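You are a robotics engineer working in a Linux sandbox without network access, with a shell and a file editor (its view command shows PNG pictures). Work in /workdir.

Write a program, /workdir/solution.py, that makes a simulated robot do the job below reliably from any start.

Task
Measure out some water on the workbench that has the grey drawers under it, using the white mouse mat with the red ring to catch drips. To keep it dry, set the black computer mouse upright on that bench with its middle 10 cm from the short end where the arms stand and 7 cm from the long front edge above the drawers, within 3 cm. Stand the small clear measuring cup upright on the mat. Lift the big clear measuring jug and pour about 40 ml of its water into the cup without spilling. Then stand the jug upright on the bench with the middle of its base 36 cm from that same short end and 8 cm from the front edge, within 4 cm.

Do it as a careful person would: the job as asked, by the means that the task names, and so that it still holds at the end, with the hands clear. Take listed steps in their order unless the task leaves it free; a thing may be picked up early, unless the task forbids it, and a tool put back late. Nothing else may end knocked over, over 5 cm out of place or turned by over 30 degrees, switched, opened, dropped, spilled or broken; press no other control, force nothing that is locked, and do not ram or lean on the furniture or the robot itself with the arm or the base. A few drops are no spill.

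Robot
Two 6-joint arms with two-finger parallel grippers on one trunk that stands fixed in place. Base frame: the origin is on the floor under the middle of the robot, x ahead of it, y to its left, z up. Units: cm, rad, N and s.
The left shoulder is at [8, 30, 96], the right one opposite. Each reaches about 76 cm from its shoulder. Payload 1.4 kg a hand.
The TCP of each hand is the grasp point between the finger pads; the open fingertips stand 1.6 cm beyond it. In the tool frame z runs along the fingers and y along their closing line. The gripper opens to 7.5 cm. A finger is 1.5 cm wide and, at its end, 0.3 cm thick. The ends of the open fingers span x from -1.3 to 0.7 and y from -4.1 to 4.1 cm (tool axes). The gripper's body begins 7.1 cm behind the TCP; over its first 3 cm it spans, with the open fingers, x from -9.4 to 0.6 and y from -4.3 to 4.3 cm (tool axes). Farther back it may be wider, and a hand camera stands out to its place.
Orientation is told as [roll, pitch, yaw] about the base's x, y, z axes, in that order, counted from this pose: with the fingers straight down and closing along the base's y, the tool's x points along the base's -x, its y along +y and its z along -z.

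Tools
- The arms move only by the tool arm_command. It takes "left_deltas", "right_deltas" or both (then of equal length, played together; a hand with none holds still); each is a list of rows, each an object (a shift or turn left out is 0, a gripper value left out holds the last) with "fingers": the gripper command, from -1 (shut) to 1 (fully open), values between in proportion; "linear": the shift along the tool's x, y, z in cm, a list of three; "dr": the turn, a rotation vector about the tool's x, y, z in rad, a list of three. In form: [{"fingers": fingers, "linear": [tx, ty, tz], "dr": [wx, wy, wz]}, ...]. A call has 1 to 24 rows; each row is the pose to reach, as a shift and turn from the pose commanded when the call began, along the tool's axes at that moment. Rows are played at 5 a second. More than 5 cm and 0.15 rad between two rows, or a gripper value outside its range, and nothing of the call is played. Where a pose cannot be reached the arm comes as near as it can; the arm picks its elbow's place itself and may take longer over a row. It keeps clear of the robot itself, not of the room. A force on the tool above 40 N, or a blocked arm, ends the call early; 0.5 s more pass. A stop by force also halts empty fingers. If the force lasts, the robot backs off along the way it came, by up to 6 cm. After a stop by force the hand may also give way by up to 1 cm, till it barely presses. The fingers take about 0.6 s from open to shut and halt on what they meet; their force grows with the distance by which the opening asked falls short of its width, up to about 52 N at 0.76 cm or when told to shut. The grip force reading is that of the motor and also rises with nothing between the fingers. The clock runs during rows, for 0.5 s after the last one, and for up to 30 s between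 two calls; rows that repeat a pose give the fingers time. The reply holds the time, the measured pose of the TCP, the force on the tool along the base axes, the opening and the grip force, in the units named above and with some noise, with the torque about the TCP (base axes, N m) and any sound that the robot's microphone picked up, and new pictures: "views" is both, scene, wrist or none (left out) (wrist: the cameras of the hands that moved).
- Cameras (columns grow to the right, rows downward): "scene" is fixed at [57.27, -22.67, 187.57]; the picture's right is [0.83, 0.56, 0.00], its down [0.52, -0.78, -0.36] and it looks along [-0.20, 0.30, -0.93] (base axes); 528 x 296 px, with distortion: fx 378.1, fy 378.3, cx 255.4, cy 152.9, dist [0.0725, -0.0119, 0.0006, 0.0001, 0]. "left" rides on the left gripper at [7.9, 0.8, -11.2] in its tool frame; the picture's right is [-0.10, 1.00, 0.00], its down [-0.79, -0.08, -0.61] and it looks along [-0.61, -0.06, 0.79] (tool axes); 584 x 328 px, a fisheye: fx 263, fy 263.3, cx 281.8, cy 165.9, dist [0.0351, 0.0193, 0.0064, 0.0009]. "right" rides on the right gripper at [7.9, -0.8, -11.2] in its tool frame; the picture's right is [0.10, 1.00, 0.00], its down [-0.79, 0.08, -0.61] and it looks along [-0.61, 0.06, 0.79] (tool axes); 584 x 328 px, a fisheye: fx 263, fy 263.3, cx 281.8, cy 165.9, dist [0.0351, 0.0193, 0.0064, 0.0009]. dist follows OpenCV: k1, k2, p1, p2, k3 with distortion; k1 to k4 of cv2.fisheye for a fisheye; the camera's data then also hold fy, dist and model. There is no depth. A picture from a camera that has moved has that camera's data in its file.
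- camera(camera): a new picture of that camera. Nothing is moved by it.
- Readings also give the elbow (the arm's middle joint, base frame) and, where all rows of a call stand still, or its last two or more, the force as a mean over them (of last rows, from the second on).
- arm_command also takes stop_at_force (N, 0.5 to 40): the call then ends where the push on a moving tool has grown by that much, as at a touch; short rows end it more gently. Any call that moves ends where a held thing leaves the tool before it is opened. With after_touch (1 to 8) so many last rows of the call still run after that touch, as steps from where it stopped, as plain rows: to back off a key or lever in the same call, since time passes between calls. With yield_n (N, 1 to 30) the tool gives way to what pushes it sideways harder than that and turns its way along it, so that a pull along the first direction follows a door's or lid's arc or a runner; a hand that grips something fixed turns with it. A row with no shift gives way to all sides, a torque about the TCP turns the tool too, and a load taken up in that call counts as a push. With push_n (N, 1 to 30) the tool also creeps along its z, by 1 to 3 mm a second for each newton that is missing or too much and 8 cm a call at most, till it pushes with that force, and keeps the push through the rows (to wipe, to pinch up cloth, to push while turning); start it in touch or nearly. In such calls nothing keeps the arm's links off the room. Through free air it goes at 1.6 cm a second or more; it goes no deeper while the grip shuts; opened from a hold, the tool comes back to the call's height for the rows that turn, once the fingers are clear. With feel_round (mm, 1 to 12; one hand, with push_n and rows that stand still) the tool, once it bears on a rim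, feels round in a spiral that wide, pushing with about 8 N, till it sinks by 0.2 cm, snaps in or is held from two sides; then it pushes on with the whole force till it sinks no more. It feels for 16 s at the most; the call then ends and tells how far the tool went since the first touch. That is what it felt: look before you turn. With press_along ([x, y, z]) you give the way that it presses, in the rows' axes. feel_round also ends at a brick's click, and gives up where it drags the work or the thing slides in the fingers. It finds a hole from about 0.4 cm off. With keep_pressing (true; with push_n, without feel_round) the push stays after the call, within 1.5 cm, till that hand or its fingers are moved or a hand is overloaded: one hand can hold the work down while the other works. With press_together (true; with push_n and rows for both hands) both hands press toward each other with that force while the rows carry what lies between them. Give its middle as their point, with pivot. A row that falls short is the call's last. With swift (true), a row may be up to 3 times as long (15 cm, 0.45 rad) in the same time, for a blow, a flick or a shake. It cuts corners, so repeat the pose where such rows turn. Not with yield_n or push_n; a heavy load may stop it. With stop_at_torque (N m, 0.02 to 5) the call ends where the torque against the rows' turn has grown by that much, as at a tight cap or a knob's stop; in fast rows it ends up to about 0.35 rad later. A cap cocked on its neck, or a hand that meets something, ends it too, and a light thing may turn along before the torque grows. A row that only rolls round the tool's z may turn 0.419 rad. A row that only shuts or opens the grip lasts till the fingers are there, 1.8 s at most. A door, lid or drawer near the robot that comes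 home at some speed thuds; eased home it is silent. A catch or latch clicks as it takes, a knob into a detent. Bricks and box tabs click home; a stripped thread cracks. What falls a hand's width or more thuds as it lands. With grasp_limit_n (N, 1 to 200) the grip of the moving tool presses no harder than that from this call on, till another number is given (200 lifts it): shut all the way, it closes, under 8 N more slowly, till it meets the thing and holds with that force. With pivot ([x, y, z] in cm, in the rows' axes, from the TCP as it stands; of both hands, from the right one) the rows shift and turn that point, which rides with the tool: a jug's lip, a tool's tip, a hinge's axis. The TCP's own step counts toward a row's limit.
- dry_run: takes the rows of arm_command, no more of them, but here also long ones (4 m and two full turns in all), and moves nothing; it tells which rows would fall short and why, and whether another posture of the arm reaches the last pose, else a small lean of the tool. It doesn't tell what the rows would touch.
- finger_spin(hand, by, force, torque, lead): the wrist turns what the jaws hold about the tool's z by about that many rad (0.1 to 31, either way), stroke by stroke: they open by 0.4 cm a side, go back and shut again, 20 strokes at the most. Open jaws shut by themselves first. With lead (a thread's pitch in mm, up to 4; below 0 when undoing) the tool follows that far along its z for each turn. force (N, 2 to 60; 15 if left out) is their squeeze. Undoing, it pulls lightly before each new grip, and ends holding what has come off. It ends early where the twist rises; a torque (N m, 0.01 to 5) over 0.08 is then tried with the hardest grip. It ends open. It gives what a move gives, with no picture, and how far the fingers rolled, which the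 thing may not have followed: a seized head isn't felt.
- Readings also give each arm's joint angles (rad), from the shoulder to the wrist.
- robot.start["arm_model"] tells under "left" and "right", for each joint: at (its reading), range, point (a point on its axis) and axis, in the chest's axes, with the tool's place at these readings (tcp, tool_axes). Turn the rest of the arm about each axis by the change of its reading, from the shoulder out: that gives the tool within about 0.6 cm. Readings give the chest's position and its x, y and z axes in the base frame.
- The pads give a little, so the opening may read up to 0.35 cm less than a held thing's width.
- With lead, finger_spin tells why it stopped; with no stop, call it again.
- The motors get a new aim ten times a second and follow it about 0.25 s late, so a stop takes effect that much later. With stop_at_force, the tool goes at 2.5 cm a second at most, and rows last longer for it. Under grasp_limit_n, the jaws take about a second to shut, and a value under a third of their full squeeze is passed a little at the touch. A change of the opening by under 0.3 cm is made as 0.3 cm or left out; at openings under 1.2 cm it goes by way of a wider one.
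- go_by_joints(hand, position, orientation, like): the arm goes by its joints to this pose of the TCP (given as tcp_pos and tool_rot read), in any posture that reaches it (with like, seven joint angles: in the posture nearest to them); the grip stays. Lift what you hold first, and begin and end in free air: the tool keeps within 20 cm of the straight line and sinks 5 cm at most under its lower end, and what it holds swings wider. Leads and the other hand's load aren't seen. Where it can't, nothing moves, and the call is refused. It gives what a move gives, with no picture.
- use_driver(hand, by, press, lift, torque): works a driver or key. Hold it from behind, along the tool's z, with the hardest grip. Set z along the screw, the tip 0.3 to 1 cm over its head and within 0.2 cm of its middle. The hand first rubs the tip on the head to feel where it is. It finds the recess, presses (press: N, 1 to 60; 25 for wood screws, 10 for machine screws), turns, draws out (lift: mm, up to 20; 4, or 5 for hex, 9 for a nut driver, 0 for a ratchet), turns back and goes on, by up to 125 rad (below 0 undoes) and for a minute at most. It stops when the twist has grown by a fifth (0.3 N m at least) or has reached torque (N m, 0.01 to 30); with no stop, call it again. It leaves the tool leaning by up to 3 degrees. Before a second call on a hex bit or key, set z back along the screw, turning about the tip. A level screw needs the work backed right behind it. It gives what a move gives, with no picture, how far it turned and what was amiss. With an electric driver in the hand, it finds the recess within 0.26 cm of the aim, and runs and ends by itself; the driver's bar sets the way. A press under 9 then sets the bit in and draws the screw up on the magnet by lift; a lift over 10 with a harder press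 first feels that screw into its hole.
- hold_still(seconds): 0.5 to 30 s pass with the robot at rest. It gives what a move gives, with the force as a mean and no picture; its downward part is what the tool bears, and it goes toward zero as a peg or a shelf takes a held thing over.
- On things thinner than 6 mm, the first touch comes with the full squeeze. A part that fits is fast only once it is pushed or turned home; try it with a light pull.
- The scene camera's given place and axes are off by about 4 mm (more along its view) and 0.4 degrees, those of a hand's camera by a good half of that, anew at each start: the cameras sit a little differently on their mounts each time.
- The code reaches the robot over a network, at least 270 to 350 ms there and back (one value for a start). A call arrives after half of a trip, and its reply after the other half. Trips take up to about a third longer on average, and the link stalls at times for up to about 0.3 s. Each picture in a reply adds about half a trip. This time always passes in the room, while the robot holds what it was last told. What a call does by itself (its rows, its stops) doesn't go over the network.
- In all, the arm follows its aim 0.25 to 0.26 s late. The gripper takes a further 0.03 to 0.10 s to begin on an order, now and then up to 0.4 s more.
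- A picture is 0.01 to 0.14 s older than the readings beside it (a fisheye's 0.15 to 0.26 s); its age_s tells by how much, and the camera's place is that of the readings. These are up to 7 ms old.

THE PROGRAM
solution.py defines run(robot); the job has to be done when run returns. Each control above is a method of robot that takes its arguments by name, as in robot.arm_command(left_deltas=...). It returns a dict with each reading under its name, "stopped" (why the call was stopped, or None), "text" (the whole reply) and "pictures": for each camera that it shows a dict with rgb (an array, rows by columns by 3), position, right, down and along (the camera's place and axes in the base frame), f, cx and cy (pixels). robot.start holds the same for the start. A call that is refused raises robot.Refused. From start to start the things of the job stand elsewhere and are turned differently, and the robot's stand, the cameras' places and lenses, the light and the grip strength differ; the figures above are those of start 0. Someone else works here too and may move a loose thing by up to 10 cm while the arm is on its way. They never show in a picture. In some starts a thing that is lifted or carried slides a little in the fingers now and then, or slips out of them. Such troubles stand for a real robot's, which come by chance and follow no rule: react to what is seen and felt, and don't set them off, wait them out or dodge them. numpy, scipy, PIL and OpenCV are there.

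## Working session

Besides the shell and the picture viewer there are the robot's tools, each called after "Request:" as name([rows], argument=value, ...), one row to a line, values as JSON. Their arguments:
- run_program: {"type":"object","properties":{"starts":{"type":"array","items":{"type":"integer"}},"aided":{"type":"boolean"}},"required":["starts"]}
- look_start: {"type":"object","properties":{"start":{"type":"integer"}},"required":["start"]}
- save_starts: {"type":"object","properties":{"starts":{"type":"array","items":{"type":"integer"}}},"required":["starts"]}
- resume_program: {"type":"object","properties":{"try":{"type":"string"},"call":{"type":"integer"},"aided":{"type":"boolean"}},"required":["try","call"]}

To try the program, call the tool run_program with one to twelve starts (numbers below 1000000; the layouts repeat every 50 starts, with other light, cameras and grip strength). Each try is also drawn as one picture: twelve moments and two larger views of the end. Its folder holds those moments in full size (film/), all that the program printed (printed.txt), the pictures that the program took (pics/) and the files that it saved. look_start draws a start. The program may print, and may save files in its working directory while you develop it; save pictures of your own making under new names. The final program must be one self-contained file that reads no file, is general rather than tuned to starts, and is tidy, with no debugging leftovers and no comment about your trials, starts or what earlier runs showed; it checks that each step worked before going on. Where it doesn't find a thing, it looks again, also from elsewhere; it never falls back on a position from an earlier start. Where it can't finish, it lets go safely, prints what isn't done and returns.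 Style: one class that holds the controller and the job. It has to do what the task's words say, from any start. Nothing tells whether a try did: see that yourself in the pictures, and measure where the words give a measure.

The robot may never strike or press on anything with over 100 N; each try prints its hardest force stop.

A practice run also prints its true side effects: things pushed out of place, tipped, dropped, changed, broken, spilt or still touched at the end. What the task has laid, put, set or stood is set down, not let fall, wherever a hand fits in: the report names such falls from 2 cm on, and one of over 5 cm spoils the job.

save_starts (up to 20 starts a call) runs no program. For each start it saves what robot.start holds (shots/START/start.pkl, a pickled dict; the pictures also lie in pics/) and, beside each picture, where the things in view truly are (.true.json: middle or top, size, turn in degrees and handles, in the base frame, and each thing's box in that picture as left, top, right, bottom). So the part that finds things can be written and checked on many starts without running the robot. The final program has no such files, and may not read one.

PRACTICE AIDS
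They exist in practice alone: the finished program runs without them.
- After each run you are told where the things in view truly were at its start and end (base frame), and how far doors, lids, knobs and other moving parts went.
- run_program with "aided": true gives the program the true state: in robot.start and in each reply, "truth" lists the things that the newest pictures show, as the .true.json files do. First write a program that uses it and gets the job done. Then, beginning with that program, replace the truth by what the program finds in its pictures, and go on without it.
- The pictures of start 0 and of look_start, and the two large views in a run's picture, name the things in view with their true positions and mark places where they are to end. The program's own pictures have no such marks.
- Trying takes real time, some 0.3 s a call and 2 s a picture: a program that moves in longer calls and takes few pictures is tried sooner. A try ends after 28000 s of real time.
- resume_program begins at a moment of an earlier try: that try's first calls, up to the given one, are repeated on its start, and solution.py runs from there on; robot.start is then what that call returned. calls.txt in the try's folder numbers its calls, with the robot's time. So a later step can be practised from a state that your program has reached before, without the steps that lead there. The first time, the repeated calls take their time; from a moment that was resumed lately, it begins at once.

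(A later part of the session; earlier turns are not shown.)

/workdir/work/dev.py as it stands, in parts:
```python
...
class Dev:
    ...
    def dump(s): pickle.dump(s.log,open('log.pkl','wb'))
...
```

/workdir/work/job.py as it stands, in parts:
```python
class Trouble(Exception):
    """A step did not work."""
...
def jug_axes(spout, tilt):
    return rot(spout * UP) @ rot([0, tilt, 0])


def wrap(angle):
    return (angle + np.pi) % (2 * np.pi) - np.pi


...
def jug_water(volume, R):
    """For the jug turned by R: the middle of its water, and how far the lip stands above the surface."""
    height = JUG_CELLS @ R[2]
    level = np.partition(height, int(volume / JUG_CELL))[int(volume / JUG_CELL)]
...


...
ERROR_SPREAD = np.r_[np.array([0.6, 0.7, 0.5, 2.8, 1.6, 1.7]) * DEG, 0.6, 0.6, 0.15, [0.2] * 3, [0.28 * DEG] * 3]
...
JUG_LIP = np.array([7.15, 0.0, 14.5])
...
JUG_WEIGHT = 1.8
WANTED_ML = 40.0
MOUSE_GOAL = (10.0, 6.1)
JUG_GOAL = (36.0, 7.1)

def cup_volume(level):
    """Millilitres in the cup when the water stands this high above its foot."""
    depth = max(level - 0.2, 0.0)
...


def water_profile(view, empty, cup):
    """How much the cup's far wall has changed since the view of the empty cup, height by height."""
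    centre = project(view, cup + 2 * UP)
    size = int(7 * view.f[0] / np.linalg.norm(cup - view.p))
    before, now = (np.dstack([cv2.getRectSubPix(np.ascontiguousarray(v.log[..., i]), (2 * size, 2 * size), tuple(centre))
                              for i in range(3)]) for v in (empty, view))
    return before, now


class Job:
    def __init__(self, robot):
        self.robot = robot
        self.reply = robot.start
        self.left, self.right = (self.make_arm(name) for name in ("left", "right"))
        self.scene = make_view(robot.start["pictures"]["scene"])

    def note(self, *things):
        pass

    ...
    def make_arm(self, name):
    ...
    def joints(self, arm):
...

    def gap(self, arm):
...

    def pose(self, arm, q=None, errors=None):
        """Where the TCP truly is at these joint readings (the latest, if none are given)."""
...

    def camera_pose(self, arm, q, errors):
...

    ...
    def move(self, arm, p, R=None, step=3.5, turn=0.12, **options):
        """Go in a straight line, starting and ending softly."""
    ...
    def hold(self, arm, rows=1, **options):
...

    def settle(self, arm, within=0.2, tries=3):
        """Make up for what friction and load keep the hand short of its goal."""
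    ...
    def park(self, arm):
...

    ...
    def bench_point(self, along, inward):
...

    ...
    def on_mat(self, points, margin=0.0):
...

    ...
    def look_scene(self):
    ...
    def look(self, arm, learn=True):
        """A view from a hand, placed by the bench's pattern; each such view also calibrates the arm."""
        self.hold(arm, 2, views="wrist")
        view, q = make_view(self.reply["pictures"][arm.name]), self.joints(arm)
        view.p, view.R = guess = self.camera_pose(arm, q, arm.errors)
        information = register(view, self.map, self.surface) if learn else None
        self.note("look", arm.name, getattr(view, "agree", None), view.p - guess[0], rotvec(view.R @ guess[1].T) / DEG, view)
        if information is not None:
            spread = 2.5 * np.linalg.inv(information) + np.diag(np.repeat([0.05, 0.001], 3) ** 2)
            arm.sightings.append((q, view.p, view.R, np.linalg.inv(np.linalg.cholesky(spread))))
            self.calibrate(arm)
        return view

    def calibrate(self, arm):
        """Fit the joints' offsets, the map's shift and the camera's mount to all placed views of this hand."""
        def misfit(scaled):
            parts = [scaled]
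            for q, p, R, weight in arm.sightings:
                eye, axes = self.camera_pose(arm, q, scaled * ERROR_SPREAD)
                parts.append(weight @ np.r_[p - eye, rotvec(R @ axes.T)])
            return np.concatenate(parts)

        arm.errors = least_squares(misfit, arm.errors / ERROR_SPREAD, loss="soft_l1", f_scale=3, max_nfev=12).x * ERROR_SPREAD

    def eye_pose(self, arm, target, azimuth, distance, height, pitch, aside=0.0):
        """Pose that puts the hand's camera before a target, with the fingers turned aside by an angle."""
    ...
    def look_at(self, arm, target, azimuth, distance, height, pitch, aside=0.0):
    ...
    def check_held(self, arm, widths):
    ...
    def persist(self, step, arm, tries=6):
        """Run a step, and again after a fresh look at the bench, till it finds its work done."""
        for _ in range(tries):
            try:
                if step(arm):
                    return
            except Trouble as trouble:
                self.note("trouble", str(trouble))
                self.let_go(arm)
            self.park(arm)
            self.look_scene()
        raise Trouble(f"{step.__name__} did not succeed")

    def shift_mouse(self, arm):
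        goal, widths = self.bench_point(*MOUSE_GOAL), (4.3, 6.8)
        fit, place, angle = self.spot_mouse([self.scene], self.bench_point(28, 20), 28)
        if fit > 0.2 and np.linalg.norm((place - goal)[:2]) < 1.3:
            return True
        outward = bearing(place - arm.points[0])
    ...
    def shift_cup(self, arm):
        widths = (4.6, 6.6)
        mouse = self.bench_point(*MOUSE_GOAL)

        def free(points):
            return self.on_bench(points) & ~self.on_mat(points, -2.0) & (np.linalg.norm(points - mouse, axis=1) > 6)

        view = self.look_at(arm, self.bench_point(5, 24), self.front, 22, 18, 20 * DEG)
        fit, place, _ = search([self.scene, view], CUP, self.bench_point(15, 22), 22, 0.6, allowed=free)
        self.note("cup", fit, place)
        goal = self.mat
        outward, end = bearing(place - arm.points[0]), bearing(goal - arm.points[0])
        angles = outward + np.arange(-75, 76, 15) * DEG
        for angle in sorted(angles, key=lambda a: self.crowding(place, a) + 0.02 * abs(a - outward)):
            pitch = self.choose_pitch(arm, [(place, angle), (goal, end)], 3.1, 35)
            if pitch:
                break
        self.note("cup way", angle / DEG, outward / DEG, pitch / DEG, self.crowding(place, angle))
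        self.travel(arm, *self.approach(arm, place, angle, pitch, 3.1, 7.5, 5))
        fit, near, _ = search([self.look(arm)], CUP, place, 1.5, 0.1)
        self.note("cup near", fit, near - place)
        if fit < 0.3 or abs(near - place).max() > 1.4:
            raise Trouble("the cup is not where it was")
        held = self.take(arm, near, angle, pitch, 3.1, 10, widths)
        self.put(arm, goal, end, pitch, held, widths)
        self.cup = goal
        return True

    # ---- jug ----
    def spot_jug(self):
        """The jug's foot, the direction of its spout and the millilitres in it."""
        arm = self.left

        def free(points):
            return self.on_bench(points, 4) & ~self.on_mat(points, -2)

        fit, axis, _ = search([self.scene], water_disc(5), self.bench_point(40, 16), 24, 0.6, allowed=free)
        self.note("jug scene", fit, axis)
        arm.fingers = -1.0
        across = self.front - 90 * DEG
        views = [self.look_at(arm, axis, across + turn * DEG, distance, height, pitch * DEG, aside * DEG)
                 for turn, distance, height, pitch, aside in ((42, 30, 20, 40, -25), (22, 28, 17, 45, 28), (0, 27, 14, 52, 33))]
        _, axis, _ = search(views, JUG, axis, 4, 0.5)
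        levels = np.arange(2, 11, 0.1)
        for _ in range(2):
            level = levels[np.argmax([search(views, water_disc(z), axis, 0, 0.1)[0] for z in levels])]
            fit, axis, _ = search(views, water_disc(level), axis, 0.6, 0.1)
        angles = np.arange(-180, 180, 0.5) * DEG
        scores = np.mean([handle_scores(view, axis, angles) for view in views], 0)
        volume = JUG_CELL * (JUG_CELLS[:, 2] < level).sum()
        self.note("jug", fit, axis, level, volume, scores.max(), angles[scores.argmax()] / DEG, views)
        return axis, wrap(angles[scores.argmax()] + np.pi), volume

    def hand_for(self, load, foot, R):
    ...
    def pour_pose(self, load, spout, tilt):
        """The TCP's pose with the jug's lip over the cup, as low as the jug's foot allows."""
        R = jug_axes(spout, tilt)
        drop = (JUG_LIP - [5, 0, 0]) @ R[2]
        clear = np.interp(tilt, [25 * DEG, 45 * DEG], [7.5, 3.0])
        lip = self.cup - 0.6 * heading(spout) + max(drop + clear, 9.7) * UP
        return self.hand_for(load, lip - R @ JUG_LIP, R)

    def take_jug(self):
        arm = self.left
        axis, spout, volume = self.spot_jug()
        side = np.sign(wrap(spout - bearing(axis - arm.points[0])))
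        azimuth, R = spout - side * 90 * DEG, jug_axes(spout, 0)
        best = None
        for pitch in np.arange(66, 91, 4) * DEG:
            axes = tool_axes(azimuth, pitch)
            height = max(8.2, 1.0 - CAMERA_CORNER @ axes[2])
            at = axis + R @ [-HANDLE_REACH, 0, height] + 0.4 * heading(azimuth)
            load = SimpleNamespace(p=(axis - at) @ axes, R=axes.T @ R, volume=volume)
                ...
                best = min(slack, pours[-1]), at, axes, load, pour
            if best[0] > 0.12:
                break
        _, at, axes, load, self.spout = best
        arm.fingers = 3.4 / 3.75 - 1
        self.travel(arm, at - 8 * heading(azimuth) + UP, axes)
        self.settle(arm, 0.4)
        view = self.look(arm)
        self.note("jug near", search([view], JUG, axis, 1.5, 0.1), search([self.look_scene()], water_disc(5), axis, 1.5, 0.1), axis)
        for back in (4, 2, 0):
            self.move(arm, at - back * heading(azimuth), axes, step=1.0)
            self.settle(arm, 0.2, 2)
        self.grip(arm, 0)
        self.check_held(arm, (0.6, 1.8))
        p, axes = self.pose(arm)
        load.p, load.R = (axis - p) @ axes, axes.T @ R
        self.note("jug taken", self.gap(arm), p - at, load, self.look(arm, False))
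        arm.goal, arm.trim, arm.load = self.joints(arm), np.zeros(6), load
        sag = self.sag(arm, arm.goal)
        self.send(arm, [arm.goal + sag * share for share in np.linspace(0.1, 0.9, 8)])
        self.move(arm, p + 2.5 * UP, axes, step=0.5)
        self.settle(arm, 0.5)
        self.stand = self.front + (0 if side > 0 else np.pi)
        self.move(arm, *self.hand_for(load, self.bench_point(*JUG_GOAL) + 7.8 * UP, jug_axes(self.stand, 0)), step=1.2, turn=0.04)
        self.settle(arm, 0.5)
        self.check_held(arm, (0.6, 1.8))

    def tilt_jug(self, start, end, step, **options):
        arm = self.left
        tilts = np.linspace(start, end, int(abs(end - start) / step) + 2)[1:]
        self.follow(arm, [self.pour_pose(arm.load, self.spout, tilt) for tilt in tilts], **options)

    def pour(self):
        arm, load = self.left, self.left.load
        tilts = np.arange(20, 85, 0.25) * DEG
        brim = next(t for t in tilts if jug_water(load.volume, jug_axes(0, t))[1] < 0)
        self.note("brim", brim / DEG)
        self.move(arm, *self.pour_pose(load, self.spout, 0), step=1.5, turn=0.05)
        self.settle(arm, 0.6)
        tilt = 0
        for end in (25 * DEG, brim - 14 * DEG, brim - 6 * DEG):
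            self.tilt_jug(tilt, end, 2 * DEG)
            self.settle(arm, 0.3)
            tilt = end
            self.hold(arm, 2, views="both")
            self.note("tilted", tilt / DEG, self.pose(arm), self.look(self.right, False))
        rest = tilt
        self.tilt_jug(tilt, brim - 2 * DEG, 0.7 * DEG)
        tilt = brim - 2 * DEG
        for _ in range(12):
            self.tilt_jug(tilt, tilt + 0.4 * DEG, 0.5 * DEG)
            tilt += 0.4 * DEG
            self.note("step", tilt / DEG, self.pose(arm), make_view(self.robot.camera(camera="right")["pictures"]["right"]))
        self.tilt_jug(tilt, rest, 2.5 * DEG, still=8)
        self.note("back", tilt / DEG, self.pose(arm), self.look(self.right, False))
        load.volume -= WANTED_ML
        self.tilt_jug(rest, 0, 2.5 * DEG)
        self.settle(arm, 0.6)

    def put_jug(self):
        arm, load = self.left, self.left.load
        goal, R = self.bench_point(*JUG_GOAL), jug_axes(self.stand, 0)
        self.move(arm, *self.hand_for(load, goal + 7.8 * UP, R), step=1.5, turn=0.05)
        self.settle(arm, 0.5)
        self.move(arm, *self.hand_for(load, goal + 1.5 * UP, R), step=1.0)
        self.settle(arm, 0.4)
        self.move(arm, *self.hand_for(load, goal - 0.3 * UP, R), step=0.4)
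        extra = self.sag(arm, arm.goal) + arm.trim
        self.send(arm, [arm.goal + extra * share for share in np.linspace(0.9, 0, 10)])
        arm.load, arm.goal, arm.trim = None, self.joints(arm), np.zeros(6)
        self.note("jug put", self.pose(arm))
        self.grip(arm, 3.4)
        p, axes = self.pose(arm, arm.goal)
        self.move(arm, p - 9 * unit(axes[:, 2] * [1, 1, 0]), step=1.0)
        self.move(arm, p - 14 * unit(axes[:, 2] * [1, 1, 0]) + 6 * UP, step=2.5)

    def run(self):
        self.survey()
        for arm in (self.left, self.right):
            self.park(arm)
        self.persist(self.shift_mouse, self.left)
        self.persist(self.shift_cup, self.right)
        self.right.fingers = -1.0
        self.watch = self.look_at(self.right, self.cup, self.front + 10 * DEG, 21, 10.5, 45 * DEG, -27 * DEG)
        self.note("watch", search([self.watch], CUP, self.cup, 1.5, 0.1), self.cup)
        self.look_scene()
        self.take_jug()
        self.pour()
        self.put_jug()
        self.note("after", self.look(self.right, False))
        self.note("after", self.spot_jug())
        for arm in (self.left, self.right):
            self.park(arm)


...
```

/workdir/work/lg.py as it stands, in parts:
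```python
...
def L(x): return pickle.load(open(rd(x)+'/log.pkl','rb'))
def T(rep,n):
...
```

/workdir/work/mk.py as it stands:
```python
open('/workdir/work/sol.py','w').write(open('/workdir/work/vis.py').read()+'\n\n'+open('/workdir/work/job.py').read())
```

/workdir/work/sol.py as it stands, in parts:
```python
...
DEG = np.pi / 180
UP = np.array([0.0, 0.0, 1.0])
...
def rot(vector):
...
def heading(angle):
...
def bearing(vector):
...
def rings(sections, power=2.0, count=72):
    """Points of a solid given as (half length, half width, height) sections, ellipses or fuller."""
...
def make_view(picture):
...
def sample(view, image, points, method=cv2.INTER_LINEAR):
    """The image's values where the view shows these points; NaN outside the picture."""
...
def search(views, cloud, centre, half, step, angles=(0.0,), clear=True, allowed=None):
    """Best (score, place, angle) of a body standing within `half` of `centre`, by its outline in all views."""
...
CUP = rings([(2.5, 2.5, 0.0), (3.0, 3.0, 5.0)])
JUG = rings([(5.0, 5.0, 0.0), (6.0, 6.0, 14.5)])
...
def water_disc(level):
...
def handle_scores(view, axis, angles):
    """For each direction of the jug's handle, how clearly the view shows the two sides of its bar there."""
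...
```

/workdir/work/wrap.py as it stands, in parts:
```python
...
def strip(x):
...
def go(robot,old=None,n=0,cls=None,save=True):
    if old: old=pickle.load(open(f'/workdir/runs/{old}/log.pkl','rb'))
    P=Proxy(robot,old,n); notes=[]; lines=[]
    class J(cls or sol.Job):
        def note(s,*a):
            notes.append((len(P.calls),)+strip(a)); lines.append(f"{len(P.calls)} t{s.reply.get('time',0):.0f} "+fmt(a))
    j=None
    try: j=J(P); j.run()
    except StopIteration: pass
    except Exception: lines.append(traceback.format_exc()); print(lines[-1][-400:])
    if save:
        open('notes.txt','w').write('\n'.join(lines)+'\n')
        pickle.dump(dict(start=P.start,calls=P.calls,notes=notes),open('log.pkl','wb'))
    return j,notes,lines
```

```bash
cd /workdir/work; python - <<'E'
s=open('job.py').read()
a=s.index('def water_profile'); b=s.index('class Job')
s=s[:a]+'''def water_level(view, empty, cup):
    """The height on the cup's far wall up to which the view differs from that of the empty cup."""
    before, now = (cv2.GaussianBlur(v.log, (0, 0), 0.7) for v in (empty, view))
    ahead = rot(bearing(cup - empty.p) * UP)
    still = rings([(r, r, 0) for r in np.arange(4.0, 9.1, 0.25)], count=90)
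    still = cup + still[(still[:, 0] < 0) | (abs(still[:, 1]) > 4.5)] @ ahead.T
    reference = sample(empty, before, still)
    still, reference = (x[np.nan_to_num(reference[:, 0]) > 4.2] for x in (still, reference))
    centre = view.c

    def misfit(x):
        view.c = centre + x[:2]
        return np.nan_to_num(sample(view, now, still) - reference - x[2:]).ravel()

    def slopes(x):
        return np.transpose([(misfit(x + 0.3 * e) - misfit(x - 0.3 * e)) / 0.6 for e in np.eye(5)])

    x = least_squares(misfit, np.zeros(5), slopes, loss="cauchy", f_scale=0.04, max_nfev=6).x
    view.c = centre + x[:2]
    heights = np.arange(0, 3.8, 0.04)
    around = np.array([heading(a) for a in np.linspace(-50, 50, 31) * DEG]) @ ahead.T
    wall = cup + (2.4 + 0.1 * heights)[:, None, None] * around + heights[:, None, None] * UP
    change = sample(view, now, wall) - sample(empty, before, wall) - x[2:]
    share = np.clip((np.linalg.norm(np.nan_to_num(change), axis=2) - 0.05) / 0.08, 0, 1).mean(1)
    return heights[np.cumsum(share - 0.4).argmax()], share, x


'''+s[b:]
s=s.replace('''        self.hold(arm, 2, views="wrist")
        view, q = make_view(self.reply["pictures"][arm.name]), self.joints(arm)
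        view.p, view.R = guess = self.camera_pose(arm, q, arm.errors)
''','''        self.hold(arm, 2, views="wrist")
        view, q = make_view(self.reply["pictures"][arm.name]), self.joints(arm)
        view.p, view.R = guess = self.camera_pose(arm, q, arm.errors)
''')
s=s.replace('''        self.cup = goal
        return True
''','''        return self.watch_cup(arm, goal)

    def watch_cup(self, arm, place):
        """Set the hand's camera before the cup, and tell whether that stands well on the mat."""
        arm.fingers = -1.0
        self.watch = self.look_at(arm, place, self.front + 10 * DEG, 20, 10.5, 45 * DEG, -27 * DEG)
        self.watch_read = make_view(self.reply["pictures"][arm.name])
        fit, self.cup, _ = search([self.watch], CUP, place, 2, 0.1)
        self.note("watch", fit, self.cup, self.cup - place, self.watch)
        return fit > 0.4 and self.on_mat(self.cup, 5)

    def glance(self):
        """A new view from the resting hand that watches the cup."""
        view = make_view(self.robot.camera(camera=self.right.name)["pictures"][self.right.name])
        turn = self.watch.R @ self.watch_read.R.T
        view.p, view.R = self.watch.p + turn @ (view.p - self.watch_read.p), turn @ view.R
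        return view
''')
s=s.replace('''        view = self.look_at(arm, self.bench_point(5, 24), self.front, 22, 18, 20 * DEG)
''','''        arm.fingers = 1.0
        view = self.look_at(arm, self.bench_point(5, 24), self.front, 22, 18, 20 * DEG)
''')
s=s.replace('''        fit, axis, _ = search([self.scene], water_disc(5), self.bench_point(40, 16), 24, 0.6, allowed=free)
        self.note("jug scene", fit, axis)
        arm.fingers = -1.0
        across = self.front - 90 * DEG
''','''        arm.fingers = -1.0
        across = self.front - 90 * DEG
        view = self.look_at(arm, self.bench_point(44, 9), across + 55 * DEG, 32, 27, 25 * DEG, -20 * DEG)
        fit, axis, _ = search([self.scene, view], water_disc(5), self.bench_point(44, 14), 26, 0.6, allowed=free)
        self.note("jug wide", fit, axis, self.scene, view)
''')
s=s.replace('''        return axis, wrap(angles[scores.argmax()] + np.pi), volume
''','''        if fit < 0.6 or scores.max() < 0.12:
            raise Trouble("the jug is not where it was")
        return axis, wrap(angles[scores.argmax()] + np.pi), volume
''')
s=s.replace('''        clear = np.interp(tilt, [25 * DEG, 45 * DEG], [7.5, 3.0])
        lip = self.cup - 0.6 * heading(spout) + max(drop + clear, 9.7) * UP
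''','''        clear = np.interp(tilt / DEG, [25, 42, 50], [7.5, 3.0, 1.3])
        lip = self.cup + np.interp(tilt / DEG, [35, 50], [-0.6, 0.8]) * heading(spout) + max(drop + clear, 7.8) * UP
''')
s=s.replace('''    def take_jug(self):
        arm = self.left
''','''    def take_jug(self, arm):
''')
s=s.replace('''        self.note("jug near", search([view], JUG, axis, 1.5, 0.1), search([self.look_scene()], water_disc(5), axis, 1.5, 0.1), axis)
''','''        fit, near, _ = search([view], JUG, axis, 1.5, 0.1)
        angles = spout + np.pi + np.arange(-30, 31, 1) * DEG
        self.note("jug near", fit, near - axis, search([self.look_scene()], water_disc(5), axis, 1.5, 0.1), axis, handle_scores(view, axis, angles)[::5])
        if fit < 0.35 or abs(near - axis).max() > 1.4:
            raise Trouble("the jug is not where it was")
''')
s=s.replace('''        self.settle(arm, 0.5)
        self.check_held(arm, (0.6, 1.8))

    def tilt_jug''','''        self.settle(arm, 0.5)
        self.check_held(arm, (0.6, 1.8))
        self.note("carried", self.glance(), self.look(arm, False))
        return True

    def tilt_jug''')
a=s.index('    def pour(self)'); b=s.index('    def put_jug')
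s=s[:a]+'''    def gauge(self, empty):
        """The millilitres in the cup."""
        view = self.glance()
        level, share, x = water_level(view, empty, self.cup)
        arm = self.left
        p, R = self.pose(arm)
        self.note("gauge", level, cup_volume(level), self.tilt / DEG, np.arccos((R @ arm.load.R)[2, 2]) / DEG,
                  (p + R @ (arm.load.p + arm.load.R @ JUG_LIP) - self.cup) @ rot(self.spout * UP), x[:2], view)
        return cup_volume(level)

    def trickle(self, empty, poured, limit):
        """Tip the jug on, little by little, till the cup will hold enough once the stream has ended."""
        history = [(self.reply["time"], poured)]
        while self.tilt < limit and len(history) < 60:
            before, earlier = history[max(len(history) - 3, 0)]
            now, poured = history[-1]
            rate = max(poured - earlier, 0) / max(now - before, 1)
            if poured + STREAM_LAG * rate > WANTED_ML - 1:
                break
            self.tilt_jug(self.tilt + (0.35 * DEG if rate < np.clip((WANTED_ML - poured) / 5, 1.5, 4) else 0), DEG)
            history.append((self.reply["time"], self.gauge(empty)))

    def pour(self):
        arm, load = self.left, self.left.load
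        tilts = np.arange(20, 85, 0.25) * DEG
        brim = next(t for t in tilts if jug_water(load.volume, jug_axes(0, t))[1] < 0)
        self.note("brim", brim / DEG)
        self.move(arm, *self.pour_pose(load, self.spout, 0), step=1.5, turn=0.05)
        self.settle(arm, 0.6)
        self.tilt = 0
        for end in (25 * DEG, brim - 14 * DEG, brim - 7 * DEG):
            self.tilt_jug(end, 2 * DEG)
            self.settle(arm, 0.3)
            self.hold(arm, 2, views="both")
            self.note("tilted", end / DEG, self.pose(arm), self.glance())
        self.tilt_jug(brim - 2.5 * DEG, 0.6 * DEG)
        self.settle(arm, 0.25)
        empty, poured = self.glance(), 0.0
        self.note("empty", empty, self.cup)
        for _ in range(3):
            self.trickle(empty, poured, brim + 8 * DEG)
            tilt = self.tilt
            self.tilt_jug(tilt - 5 * DEG, 3 * DEG, still=10)
            poured = self.gauge(empty)
            self.note("calm", poured)
            if poured > WANTED_ML - 4 or tilt >= brim + 8 * DEG:
                break
            self.tilt_jug(tilt - 1.0 * DEG, 0.6 * DEG)
        load.volume -= poured
        self.tilt_jug(0, 2.5 * DEG)
        self.settle(arm, 0.6)

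'''+s[b:]
s=s.replace('''    def tilt_jug(self, start, end, step, **options):
        arm = self.left
        tilts = np.linspace(start, end, int(abs(end - start) / step) + 2)[1:]
''','''    def tilt_jug(self, end, step, **options):
        arm = self.left
        tilts, self.tilt = np.linspace(self.tilt, end, int(abs(end - self.tilt) / step) + 2)[1:], end
''')
a=s.index('        self.right.fingers = -1.0\n        self.watch'); b=s.index('        for arm in (self.left, self.right):\n            self.park(arm)\n\n\ndef run')
s=s[:a]+'''        self.look_scene()
        self.persist(self.take_jug, self.left)
        self.pour()
        self.put_jug()
        self.note("after", self.glance())
        self.look_scene()
        self.note("after", self.spot_jug())
'''+s[b:]
s=s.replace("WANTED_ML = 40.0\n","WANTED_ML = 40.0\nSTREAM_LAG = 1.6\n")
s=s.replace("MOUSE_GOAL = (10.0, 6.1)","MOUSE_GOAL = (10.0, 5.7)")
open('job.py','w').write(s)
E
python mk.py; cat > tg3.py <<'E'
import sys,time
from lg import *; from mont import *; import sol,wrap
from sol import *
for run,r,ks in (('013_start0',83,range(85,110,2)),('012_start0',83,list(range(85,108,2))+[117])):
    g=L(run)
    w=[n for n in g['notes'] if n[1]=='look' and n[2]=='right' and n[0]==47][0][-1]
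    cup=[n for n in g['notes'] if n[1]=='watch'][0][2][1]
    raw=lambda k: make_view(g['calls'][k-1][2]['pictures']['right'])
    r0=raw(47)
    def V(k):
        v=raw(k); T=w.R@r0.R.T; v.p,v.R=w.p+T@(v.p-r0.p),T@v.R; return v
    ref=V(r)
    for k in ks:
        v=V(k); t=time.time(); h,share,x=water_level(v,ref,cup)
        print(k,f'{h:.2f} {cup_volume(h):5.1f}',''.join(str(min(9,int(s*10))) for s in share),x,f'{time.time()-t:.2f}')
E
python tg3.py
```

```text
85 0.00   0.0 00000000000000000000000000000000000000000000000000000000000000000000000000000000000000000000000 [ 0.02 -0.03  0.05  0.05  0.05] 0.02
87 0.00   0.0 00000000000000000000000000000000000000000000000000000000000000000000000000000000000000000000000 [ 0.05 -0.04  0.04  0.04  0.04] 0.01
89 0.00   0.0 00000000000000000000000000000000000000000000000000000000000000000000000000000000000000000000000 [ 0.   -0.01  0.09  0.09  0.09] 0.01
91 0.00   0.0 00000000000000000000000000000000000000000000000000000000000000000000000000000000000000000000000 [-0.06 -0.15 -0.   -0.   -0.  ] 0.01
93 0.00   0.0 00000000000000000000000000000000000000000000000000000000000000000000000000000000000000000000000 [-0.   -0.05  0.04  0.04  0.04] 0.01
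95 0.00   0.0 33333221111000000000000000000000000000000000000000000000000000000000000000000000000000000000000 [-0.01 -0.08 -0.   -0.   -0.  ] 0.01
97 0.32   2.2 44455555433222110000000000000000000000000000000000000000000000000000000000000000000000000000000 [ 0.01 -0.11  0.05  0.05  0.05] 0.01
99 1.08  16.5 55555655444334568999999998653100000000000000000000000000000000000000000000000000000000000000000 [ 0.02 -0.15  0.03  0.03  0.03] 0.01
101 1.36  22.0 33322222222234567899999999999998875100000000000000000000000000000000000000000000000000000000000 [ 0.03 -0.06  0.03  0.03  0.03] 0.01
103 1.52  25.2 22333444444444456778899999887667888875432100000000000000000000000000000000000000000000000000000 [0.38 0.04 0.04 0.04 0.04] 0.01
105 1.84  31.8 22222222333334445789999999999777899999999998764210000000000000000000000000000000000000000000001 [ 0.37  0.01 -0.05 -0.05 -0.05] 0.01
107 1.92  33.4 11122222222334456789999999987777888899999999887753000000000000000000000000000000000000000000000 [ 0.18 -0.03  0.05  0.06  0.06] 0.01
109 1.96  34.2 11123333333344566889999999998777899999999999998875200000000000000000000000000000000000000000011 [0.37 0.05 0.04 0.04 0.04] 0.01
85 0.00   0.0 00000000000000000000000000000000000000000000000000000000000000000000000000000000000000000000000 [ 0.02 -0.03  0.    0.    0.  ] 0.01
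87 0.00   0.0 00000000000000000000000000000000000000000000000000000000000000000000000000000000000000000000000 [ 0.17  0.01 -0.03 -0.03 -0.03] 0.01
89 0.00   0.0 00000000000000000000000000000000000000000000000000000000000000000000000000000000000000000000000 [ 0.04 -0.07  0.02  0.02  0.02] 0.01
91 0.00   0.0 00000000000000000000000000000000000000000000000000000000000000000000000000000000000000000000000 [0.06 0.01 0.01 0.   0.01] 0.01
93 0.00   0.0 00000000000000000000000000000000000000000000000000000000000000000000000000000000000000000000000 [ 0.07 -0.    0.05  0.05  0.05] 0.01
95 0.00   0.0 00000000000000000000000000000000000000000000000000000000000000000000000000000000000000000000000 [ 0.07 -0.04  0.01  0.    0.  ] 0.01
97 0.00   0.0 00000000000000000000000000000000000000000000000000000000000000000000000000000000000000000000000 [ 0.09 -0.06 -0.03 -0.03 -0.03] 0.01
99 0.00   0.0 00000000000000000000000000000000000000000000000000000000000000000000000000000000000000000000000 [ 0.11 -0.09 -0.04 -0.04 -0.04] 0.01
101 0.00   0.0 22110111000000000000000000000000000000000000000000000000000000000000000000000000000000000000000 [ 0.11 -0.01  0.01  0.02  0.01] 0.01
103 0.20   0.0 55554433222211100000000000000000000000000000000000000000000000000000000000000000000000000000000 [ 0.13 -0.02 -0.   -0.   -0.  ] 0.01
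105 0.72   9.6 77776666655456655543210000000000000000000000000000000000000000000000000000000000000000000000000 [ 0.12 -0.05 -0.01 -0.   -0.  ] 0.01
107 1.20  18.9 44444445555543345688999999999851000000000000000000000000000000000000000000000000000000000000000 [-0.    0.04 -0.05 -0.07 -0.07] 0.01
117 3.76  74.4 66666666666655778899999999999996432222211111123345555555556666666655555555555555444434334344556 [0.7  0.39 0.09 0.1  0.1 ] 0.01
```

```bash
cd /workdir/work; cat > ../solution.py <<'E'
import sys
sys.path.insert(0,'/workdir/work')
import wrap
def run(robot): wrap.go(robot)
E
sed -i 's/print(lines\[-1\]\[-400:\])/print(lines[-1][-150:])/' wrap.py
python - <<'E'
import json,glob
for i in range(50):
    d=json.load(open(glob.glob(f'/workdir/shots/{i}/pics/*scene.true.json')[0]))
    d=d if isinstance(d,list) else d.get('things',d)
    j=[t for t in d if t['name']=='measuring jug']; c=[t for t in d if t['name']=='measuring cup']; m=[t for t in d if t['name']=='mouse pad']
    print(i,[round(x) for x in j[0]['middle'][:2]] if j else None,j[0].get('turn',j[0].get('turned')) if j else '',round(m[0]['middle'][1]),end=' | ')
E
```

```text
Traceback (most recent call last):
  File "<stdin>", line 6, in <module>
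KeyError: 'middle'
```

Request:
run_program(starts=[12,3,5,22], aided=true)

```text
start 12: the program ran to its end; ended at 272 s after 157 calls; force stops 0; side effects: none; picture: runs/014_start12/film.png
truly, at the start (base frame, cm): computer mouse middle [49.6, 4.9, 94.2], turned -117.0 degrees; workbench right end top [36.1, 4.9, 92.0], turned -135.0 degrees; measuring cup middle [45.5, -16.3, 94.5], turned 5.0 degrees; mouse pad middle [54.2, 1.8, 92.1], turned -115.0 degrees; measuring jug middle [61.6, 31.0, 99.2], turned 43.0 degrees; workbench middle [113.1, 50.6, 46.0], turned -135.0 degrees; degreaser can middle [60.1, -26.5, 101.4], turned -75.0 degrees; top chest drawer middle [75.7, 22.4, 73.7], slid to 0.0 (shut 0.0, open 38.0); workshop sign middle [63.8, -15.3, 104.4], turned -132.0 degrees; second chest drawer middle [75.7, 22.4, 67.6], slid to 0.0 (shut 0.0, open 38.0)
truly, at the end (base frame, cm): computer mouse middle [33.9, 1.7, 93.9], turned -116.0 degrees; workbench right end top [36.1, 4.9, 92.0], turned -135.0 degrees; measuring cup middle [54.3, 1.0, 94.8], turned 19.0 degrees; mouse pad middle [54.2, 1.7, 92.1], turned -115.0 degrees; measuring jug middle [53.8, 20.7, 99.4], turned 41.0 degrees; workbench middle [113.1, 50.6, 46.0], turned -135.0 degrees; degreaser can middle [60.1, -26.5, 101.4], turned -75.0 degrees; workshop sign middle [63.8, -15.3, 104.4], turned -132.0 degrees
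truly, parts that move: top chest drawer slides from 0 (shut) to 380 (open) mm: 0 at the start, 0 to 0 on the way, 0 at the end; second chest drawer slides from 0 (shut) to 380 (open) mm: 0 at the start, 0 to 0 on the way, 0 at the end; rear brake lever turns from 0 (shut) to 13 (open) degrees: -0 at the start, -0 to -0 on the way, -0 at the end; gear shifter turns from 0 (shut) to 60 (open) degrees: 0 at the start, 0 to 0 on the way, 0 at the end

start 3: the program ran to its end; ended at 237 s after 145 calls; force stops 0; side effects: none; picture: runs/014_start3/film.png
truly, at the start (base frame, cm): computer mouse middle [49.6, 4.9, 94.2], turned -117.0 degrees; workbench right end top [36.1, 4.9, 92.0], turned -135.0 degrees; measuring cup middle [42.8, -17.0, 94.5], turned -178.0 degrees; mouse pad middle [54.2, 1.8, 92.1], turned -115.0 degrees; measuring jug middle [55.0, 24.8, 99.2], turned 53.0 degrees; workbench middle [113.1, 50.6, 46.0], turned -135.0 degrees; degreaser can middle [60.1, -26.5, 101.4], turned -75.0 degrees; workshop sign middle [63.8, -15.3, 104.4], turned -132.0 degrees; vice handle middle [-4.0, -50.6, 96.1], turned to 3960.0 degrees (shut 0.0, open 6300.0)
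truly, at the end (base frame, cm): computer mouse middle [33.3, 2.1, 93.9], turned -117.0 degrees; workbench right end top [36.1, 4.9, 92.0], turned -135.0 degrees; measuring cup middle [53.8, 1.2, 94.8], turned -165.0 degrees; mouse pad middle [54.2, 1.8, 92.1], turned -115.0 degrees; measuring jug middle [54.1, 20.7, 99.4], turned 39.0 degrees; workbench middle [113.1, 50.6, 46.0], turned -135.0 degrees; degreaser can middle [60.1, -26.5, 101.4], turned -75.0 degrees; workshop sign middle [63.8, -15.3, 104.4], turned -132.0 degrees; rear brake lever middle [39.5, 71.0, 112.8], turned to -0.0 degrees (shut 0.0, open 13.0)
truly, parts that move: vice handle turns from 0 (shut) to 6300 (open) degrees: 3960 at the start, 3960 to 3960 on the way, 3960 at the end; rear brake lever turns from 0 (shut) to 13 (open) degrees: -0 at the start, -0 to -0 on the way, -0 at the end; top chest drawer slides from 0 (shut) to 380 (open) mm: 0 at the start, 0 to 0 on the way, 0 at the end; second chest drawer slides from 0 (shut) to 380 (open) mm: 0 at the start, 0 to 0 on the way, 0 at the end; gear shifter turns from 0 (shut) to 60 (open) degrees: 0 at the start, 0 to 0 on the way, 0 at the end

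start 5: the program ran to its end; ended at 263 s after 159 calls; force stops 0; side effects: none; picture: runs/014_start5/film.png
truly, at the start (base frame, cm): computer mouse middle [49.6, 4.9, 94.2], turned -117.0 degrees; workbench right end top [36.1, 4.9, 92.0], turned -135.0 degrees; measuring cup middle [37.8, -9.1, 94.5], turned 164.0 degrees; mouse pad middle [54.2, 1.8, 92.1], turned -115.0 degrees; measuring jug middle [58.0, 27.4, 99.2], turned -129.0 degrees; workbench middle [113.1, 50.6, 46.0], turned -135.0 degrees; degreaser can middle [60.1, -26.5, 101.4], turned -75.0 degrees; workshop sign middle [63.8, -15.3, 104.4], turned -132.0 degrees
truly, at the end (base frame, cm): computer mouse middle [33.3, 2.3, 93.9], turned -117.0 degrees; workbench right end top [36.1, 4.9, 92.0], turned -135.0 degrees; measuring cup middle [54.3, 2.0, 94.8], turned 161.0 degrees; mouse pad middle [54.3, 1.8, 92.1], turned -115.0 degrees; measuring jug middle [52.5, 18.0, 99.5], turned -130.0 degrees; workbench middle [113.1, 50.6, 46.0], turned -135.0 degrees; degreaser can middle [60.1, -26.5, 101.4], turned -75.0 degrees; workshop sign middle [63.8, -15.3, 104.4], turned -132.0 degrees; gear shifter middle [37.9, 70.4, 116.2], turned to 0.0 degrees (shut 0.0, open 60.0); rear brake lever middle [39.5, 71.0, 112.8], turned to -0.0 degrees (shut 0.0, open 13.0)
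truly, parts that move: gear shifter turns from 0 (shut) to 60 (open) degrees: 0 at the start, 0 to 0 on the way, 0 at the end; rear brake lever turns from 0 (shut) to 13 (open) degrees: -0 at the start, -0 to -0 on the way, -0 at the end; top chest drawer slides from 0 (shut) to 380 (open) mm: 0 at the start, 0 to 0 on the way, 0 at the end; second chest drawer slides from 0 (shut) to 380 (open) mm: 0 at the start, 0 to 0 on the way, 0 at the end

start 22: the program ran to its end; ended at 310 s after 169 calls; force stops 0; side effects: none; picture: runs/014_start22/film.png
truly, at the start (base frame, cm): computer mouse middle [49.6, -2.2, 94.2], turned -117.0 degrees; workbench right end top [36.1, -2.1, 92.0], turned -135.0 degrees; measuring cup middle [38.0, -18.5, 94.5], turned -81.0 degrees; mouse pad middle [54.2, -5.3, 92.1], turned -115.0 degrees; measuring jug middle [64.0, 26.0, 99.2], turned 37.0 degrees; workbench middle [113.1, 43.5, 46.0], turned -135.0 degrees; degreaser can middle [60.1, -33.5, 101.4], turned -75.0 degrees; workshop sign middle [63.8, -22.3, 104.4], turned -132.0 degrees; rear brake lever middle [39.5, 64.0, 112.8], turned to -0.0 degrees (shut 0.0, open 13.0); top chest drawer middle [75.7, 15.3, 73.7], slid to 0.0 (shut 0.0, open 38.0); gear shifter middle [37.9, 63.3, 116.2], turned to 0.0 degrees (shut 0.0, open 60.0); second chest drawer middle [75.7, 15.4, 67.6], slid to 0.0 (shut 0.0, open 38.0); vice handle middle [-4.0, -57.7, 96.1], turned to 3960.0 degrees (shut 0.0, open 6300.0)
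truly, at the end (base frame, cm): computer mouse middle [32.5, -5.2, 93.9], turned -116.0 degrees; workbench right end top [36.1, -2.1, 92.0], turned -135.0 degrees; measuring cup middle [54.6, -5.6, 94.8], turned -65.0 degrees; mouse pad middle [54.2, -5.5, 92.1], turned -115.0 degrees; measuring jug middle [52.7, 14.4, 99.2], turned 26.0 degrees; workbench middle [113.1, 43.5, 46.0], turned -135.0 degrees; degreaser can middle [60.1, -33.5, 101.4], turned -75.0 degrees; workshop sign middle [63.8, -22.3, 104.4], turned -132.0 degrees; gear shifter middle [37.9, 63.3, 116.2], turned to 0.0 degrees (shut 0.0, open 60.0); rear brake lever middle [39.5, 64.0, 112.8], turned to -0.0 degrees (shut 0.0, open 13.0)
truly, parts that move: rear brake lever turns from 0 (shut) to 13 (open) degrees: -0 at the start, -0 to -0 on the way, -0 at the end; top chest drawer slides from 0 (shut) to 380 (open) mm: 0 at the start, 0 to 0 on the way, 0 at the end; gear shifter turns from 0 (shut) to 60 (open) degrees: 0 at the start, 0 to 0 on the way, 0 at the end; second chest drawer slides from 0 (shut) to 380 (open) mm: 0 at the start, 0 to 0 on the way, 0 at the end; vice handle turns from 0 (shut) to 6300 (open) degrees: 3960 at the start, 3960 to 3960 on the way, 3960 at the end; laptop lid turns from 0 (shut) to 130 (open) degrees: 111.2 at the start, 111.2 to 111.2 on the way, 111.2 at the end
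```

```bash
cd /workdir/work; for s in 12 22; do echo == $s; grep -v " look " ../runs/014_start$s/notes.txt | cut -c1-130; done
```

```text
== 12
2 t5 mouse 0.36 [49.16  5.23 92.3 ] -24.00
4 t10 mouse 0.37 [49.01  5.43 92.3 ] -24.00
6 t14 mouse near 0.46 [-0.2  0.1  0. ]
12 t26 taken 5.43 [0.01 0.03 2.31]
17 t36 put 4.84 [ 0.61 -0.48  3.58] 2.31
21 t43 mouse 0.45 [33.66  1.88 92.  ] -27.00
23 t48 cup 0.70 [ 44.83 -16.12  92.  ]
23 t48 cup way 19.68 19.68 38.00 0.00
25 t53 cup near 0.45 [0.6 0.2 0. ]
30 t63 taken 5.91 [-0.07 -0.06  3.17]
38 t77 put 5.88 [-0.06 -0.08  3.6 ] 3.17
42 t84 watch 0.78 [53.9   1.55 92.3 ] [-0.1 -0.6  0. ] 
45 t90 jug wide 0.57 [61.08 30.64 92.  ]  
51 t102 jug 0.98 [60.28 30.14 92.  ] 5.50 418.47 0.29 46.00   
51 t102 plan 66.00 0.21 -70.00 [0.17]
57 t112 jug near 0.41 [ 0.  -0.4  0. ] 0.42 [60.18 30.74 92.  ] 0.00 [60.28 30.14 92.  ] [ 0.17 -0.21 -0.5  -0.38  0.07  0.19  0.1
66 t128 jug taken 0.98 [-0.15 -0.02  0.01]  
77 t146 carried  
77 t146 brim 53.00
85 t163 tilted 25.00 [ 47.88  18.83 113.25]  
88 t168 tilted 39.00 [ 48.17  17.67 111.32]  
91 t172 tilted 46.00 [ 48.71  16.15 110.38]  
94 t177 empty  [53.9   1.55 92.3 ]
96 t178 gauge 0.00 0.00 50.85 51.19 [ 0.73 -0.06  8.67] [-0.  0.] 
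98 t180 gauge 0.00 0.00 51.20 51.93 [ 0.77 -0.11  8.28] [0.01 0.05] 
100 t182 gauge 0.00 0.00 51.55 51.88 [ 0.79 -0.09  8.29] [0.02 0.02] 
102 t184 gauge 0.00 0.00 51.90 52.27 [ 0.68 -0.06  8.19] [ 0.03 -0.  ] 
104 t185 gauge 0.00 0.00 52.25 52.59 [ 0.58 -0.18  8.23] [ 0.02 -0.04] 
106 t187 gauge 0.00 0.00 52.60 52.75 [ 0.63 -0.2   8.19] [0.06 0.04] 
108 t189 gauge 0.00 0.00 52.95 53.21 [ 0.59 -0.19  7.99] [0.05 0.  ] 
110 t190 gauge 0.00 0.00 53.30 53.75 [ 0.47 -0.12  7.81] [ 0.05 -0.02] 
112 t192 gauge 0.00 0.00 53.65 54.08 [ 0.67 -0.19  7.89] [ 0.06 -0.06] 
114 t194 gauge 0.00 0.00 54.00 54.14 [ 0.68 -0.18  7.9 ] [0.08 0.01] 
116 t196 gauge 0.00 0.00 54.35 54.79 [ 0.52 -0.27  7.68] [ 0.09 -0.02] 
118 t197 gauge 0.28 1.45 54.70 55.23 [ 0.46 -0.29  7.6 ] [ 0. -0.] 
120 t199 gauge 0.80 11.13 55.05 55.70 [ 0.42 -0.28  7.48] [ 0.   -0.14] 
122 t200 gauge 1.48 24.42 55.40 55.97 [ 0.5  -0.24  7.49] [ 0.04 -0.19] 
124 t202 gauge 1.72 29.28 55.40 55.92 [ 0.52 -0.23  7.53] [ 0.01 -0.05] 
126 t204 gauge 1.80 30.93 55.40 55.92 [ 0.52 -0.23  7.53] [ 0.05 -0.27] 
128 t206 gauge 1.88 32.58 55.40 55.82 [ 0.56 -0.21  7.56] [ 0.04 -0.37] 
130 t208 gauge 2.28 41.00 55.75 56.00 [ 0.53 -0.22  7.54] [ 0.05 -0.22] 
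132 t212 gauge 2.40 43.57 50.75 52.21 [0.95 0.01 8.03] [ 0.17 -0.23] 
132 t212 calm 43.57
142 t238 jug put [ 58.49  26.77 101.01] 
146 t245 after 
149 t251 jug wide 0.83 [52.08 19.84 92.  ]  
155 t263 jug 0.92 [52.08 20.34 92.  ] 5.30 400.28 0.17 41.00   
155 t263 after [52.08 20.34 92.  ] -2.43 400.28
== 22
2 t5 mouse 0.35 [49.3 -2.7 92.3] -27.00
4 t10 mouse 0.37 [49.15 -2.5  92.3 ] -24.00
6 t14 mouse near 0.46 [-0.1  0.   0. ]
14 t29 taken 5.58 [ 0.13 -0.13  2.41]
20 t40 put 5.54 [-0.03 -0.05  2.46] 2.41
24 t48 mouse 0.48 [32.35 -5.6  92.  ] -27.00
26 t53 cup 0.60 [ 38.12 -18.39  92.  ]
26 t53 cup way 19.91 19.91 35.00 0.00
28 t57 cup near 0.13 [1.1 1.2 0. ]
28 t57 trouble the cup is not where it was
34 t69 cup 0.49 [ 46.52 -21.39  92.  ]
34 t69 cup way 12.03 12.03 35.00 0.00
36 t73 cup near 0.33 [-0.2 -0.3  0. ]
41 t83 taken 5.89 [0.31 0.22 3.37]
46 t93 put 5.89 [0.19 0.12 3.53] 3.37
50 t100 watch 0.77 [54.55 -5.75 92.3 ] [0.4 0.1 0. ] 
53 t106 jug wide 0.73 [63.25 24.84 92.  ]  
59 t118 jug 0.99 [62.85 24.74 92.  ] 5.00 375.24 0.15 34.00   
59 t118 plan 66.00 -44.48 -79.75 [-22.58  -2.46   0.25]
59 t118 plan 70.00 -35.08 -74.75 [-2.99  0.2 ]
59 t118 plan 74.00 -25.45 -69.75 [0.15]
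59 t118 plan 78.00 -15.79 -69.75 [0.19]
59 t118 plan 82.00 -4.37 -69.75 [0.24]
59 t118 plan 86.00 0.10 -69.75 [0.29]
59 t118 plan 90.00 0.19 -69.75 [0.35]
63 t128 jug near 0.34 [-0.1 -0.4  0. ] 0.80 [62.65 24.84 92.  ] 0.00 [62.85 24.74 92.  ] [ 0.17  0.07 -0.16 -0.09  0.22  0.22  0.1
63 t128 trouble the jug is not where it was
69 t142 jug wide 0.73 [63.25 24.84 92.  ]  
75 t154 jug 0.99 [62.85 24.74 92.  ] 5.00 375.24 0.16 34.00   
75 t154 plan 66.00 -44.77 -79.75 [-21.66  -2.54   0.25]
75 t154 plan 70.00 -35.39 -74.75 [-3.05  0.2 ]
75 t154 plan 74.00 -25.57 -69.75 [0.15]
75 t154 plan 78.00 -16.09 -69.75 [0.19]
75 t154 plan 82.00 -4.79 -69.75 [0.24]
75 t154 plan 86.00 0.09 -69.75 [0.29]
75 t154 plan 90.00 0.19 -69.75 [0.35]
78 t162 jug near 0.38 [-0.1 -0.2  0. ] 0.80 [62.65 24.84 92.  ] 0.00 [62.85 24.74 92.  ] [ 0.4  -0.17 -0.44 -0.    0.19  0.18  0.1
85 t175 jug taken 1.05 [ 0.06  0.01 -0.21]  
92 t189 carried  
92 t189 brim 54.75
99 t205 tilted 25.00 [ 48.82  10.89 115.2 ]  
102 t210 tilted 40.75 [ 49.42   8.94 112.72]  
105 t214 tilted 47.75 [ 50.14   7.32 111.54]  
107 t217 empty  [54.55 -5.75 92.3 ]
109 t219 gauge 0.00 0.00 52.60 53.06 [ 0.55 -0.06  8.27] [ 0.01 -0.03] 
111 t220 gauge 0.00 0.00 52.95 53.22 [ 0.64 -0.14  8.17] [-0.05  0.02] 
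113 t222 gauge 0.00 0.00 53.30 54.26 [ 0.61 -0.16  7.86] [-0.03  0.02] 
115 t224 gauge 0.00 0.00 53.65 54.16 [ 0.72 -0.13  7.96] [ 0.37 -0.06] 
117 t226 gauge 0.00 0.00 54.00 54.16 [ 0.72 -0.13  7.96] [ 0.18 -0.06] 
119 t227 gauge 0.00 0.00 54.35 54.55 [ 0.68 -0.12  7.99] [ 0.36 -0.1 ] 
121 t229 gauge 0.00 0.00 54.70 54.50 [ 0.7  -0.11  8.03] [ 0.03 -0.  ] 
123 t231 gauge 0.00 0.00 55.05 55.05 [ 0.65 -0.11  7.78] [0.42 0.01] 
125 t232 gauge 0.04 0.00 55.40 56.26 [ 0.58 -0.02  7.52] [ 0.4  -0.01] 
127 t234 gauge 0.28 1.45 55.75 56.10 [0.71 0.01 7.64] [ 0.42 -0.05] 
129 t236 gauge 1.08 16.52 56.10 56.27 [ 0.78 -0.08  7.78] [ 0.42 -0.06] 
131 t238 gauge 1.08 16.52 56.10 56.38 [ 0.79 -0.07  7.67] [ 0.02 -0.01] 
133 t239 gauge 1.24 19.65 56.10 56.27 [ 0.82 -0.06  7.76] [0.37 0.01] 
135 t241 gauge 1.28 20.44 56.45 56.27 [ 0.82 -0.06  7.76] [ 0.43 -0.01] 
137 t243 gauge 1.52 25.22 56.80 57.20 [ 0.63 -0.09  7.65] [ 0.19 -0.01] 
139 t244 gauge 1.68 28.47 57.15 57.12 [ 0.72 -0.03  7.96] [ 0.22 -0.03] 
141 t246 gauge 1.96 34.24 57.50 57.46 [0.78 0.02 7.98] [ 0.37 -0.07] 
143 t248 gauge 2.24 40.14 57.50 57.40 [0.77 0.02 8.04] [ 0.14 -0.01] 
145 t252 gauge 2.28 41.00 52.50 53.71 [1.23 0.01 7.42] [ 0.09 -0.02] 
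145 t252 calm 41.00
154 t277 jug put [ 58.79  18.56 102.67] 
158 t284 after 
161 t290 jug wide 0.71 [51.25 13.44 92.  ]  
167 t302 jug 0.89 [51.15 13.34 92.  ] 4.60 340.84 0.20 25.50   
167 t302 after [51.15 13.34 92.  ] -2.70 340.84
```

```bash
cd /workdir/work; cat > th.py <<'E'
import sys
from lg import *; import sol,wrap
from sol import *
def inhand(run,modname='sol'):
    g=L(run)
    load=[n for n in g['notes'] if n[1]=='jug taken'][-1]; k0=load[0]; load=load[4]
    cup=[n for n in g['notes'] if n[1]=='watch'][-1]
    off=np.array(T(g['calls'][cup[0]-1][2],'measuring cup')['middle'])-cup[3]; off[2]=0
    j=Job.__new__(Job); j.robot=SimpleNamespace(start=g['start']); j.reply=g['start']; arm=j.make_arm('left')
    for n in g['notes']:
        if n[1]=='errors' and n[2]=='left' and n[0]<=k0: arm.errors=n[3]
    k1=[n for n in g['notes'] if n[1]=='jug put'][-1][0]
    print(run,'off',off)
    last=None
    for k,(n,kw,r) in enumerate(g['calls']):
        if 'left_joint angles' in r: j.reply=r
        t=T(r,'measuring jug') if r.get('pictures') else None
        if t and k0-10<=k+1<=k1+5:
            p,R=j.pose(arm); Rj=R@load.R; m=p+R@load.p+Rj@[-1.5,0,7.25]
            d=(np.array(t['middle'])-off-m)@Rj
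            if last is None or abs(d-last).max()>0.15: print(k+1,'tilt %.0f'%(np.arccos(Rj[2,2])/DEG),d,'yaw %.0f'%(bearing(-Rj[:,0])/DEG),{a:b for a,b in t.items() if a not in('name','middle','box','size')},j.gap(arm)); last=d
if __name__=='__main__':
    for r in sys.argv[1:]: inhand(r)
E
python - <<'E'
s=open('job.py').read()
s=s.replace('''max_nfev=12).x * ERROR_SPREAD
''','''max_nfev=12).x * ERROR_SPREAD
        self.note("errors", arm.name, arm.errors)
''')
open('job.py','w').write(s)
s=open('wrap.py').read()
s=s.replace("notes.append((len(P.calls),)+strip(a)); lines.append","notes.append((len(P.calls),)+strip(a))\n            if a[0]!='errors': lines.append")
open('wrap.py','w').write(s)
E
python mk.py
cat > renote.py <<'E'
import sys,pickle,wrap
for r in sys.argv[1:]:
    g=pickle.load(open(f'/workdir/runs/{r}/log.pkl','rb'))
    j,notes,lines=wrap.go(None,r,len(g['calls']),save=False); g['notes']=notes
    pickle.dump(g,open(f'/workdir/runs/{r}/log.pkl','wb'))
E
python renote.py 014_start12 014_start22 014_start3 014_start5; python th.py 014_start12 014_start22 014_start3 014_start5 | cut -c1-170
```

```text
Traceback (most recent call last):
  File "/workdir/work/th.py", line 23, in <module>
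    for r in sys.argv[1:]: inhand(r)
                           ~~~~~~^^^
  File "/workdir/work/th.py", line 8, in inhand
    off=np.array(T(g['calls'][cup[0]-1][2],'measuring cup')['middle'])-cup[3]; off[2]=0
                 ~~~~~~~~~~~~~~~~~~~~~~~~~~~~~~~~~~~~~~~~~~^^^^^^^^^^
KeyError: 'middle'
```

```bash
cd /workdir/work; python - <<'E'
from lg import *
g=L('014_start22')
print(T(g['calls'][49][2],'measuring cup')); print(T(g['calls'][108][2],'measuring jug'))
E
```

```text
{'name': 'measuring cup', 'centre': [54.6, -5.5, 94.8], 'size': [6.2, 6.0, 5.0], 'yaw': -65.0, 'tilt': 0, 'foot_top_z': [92.3, 97.3]}
{'name': 'measuring jug', 'centre': [50.3, 4.3, 103.2], 'size': [17.3, 12.0, 14.5], 'yaw': 104.0, 'tilt': 55, 'foot_top_z': [91.3, 115.1], 'handles': [[49.4, 8.3, 110.1]]}
```

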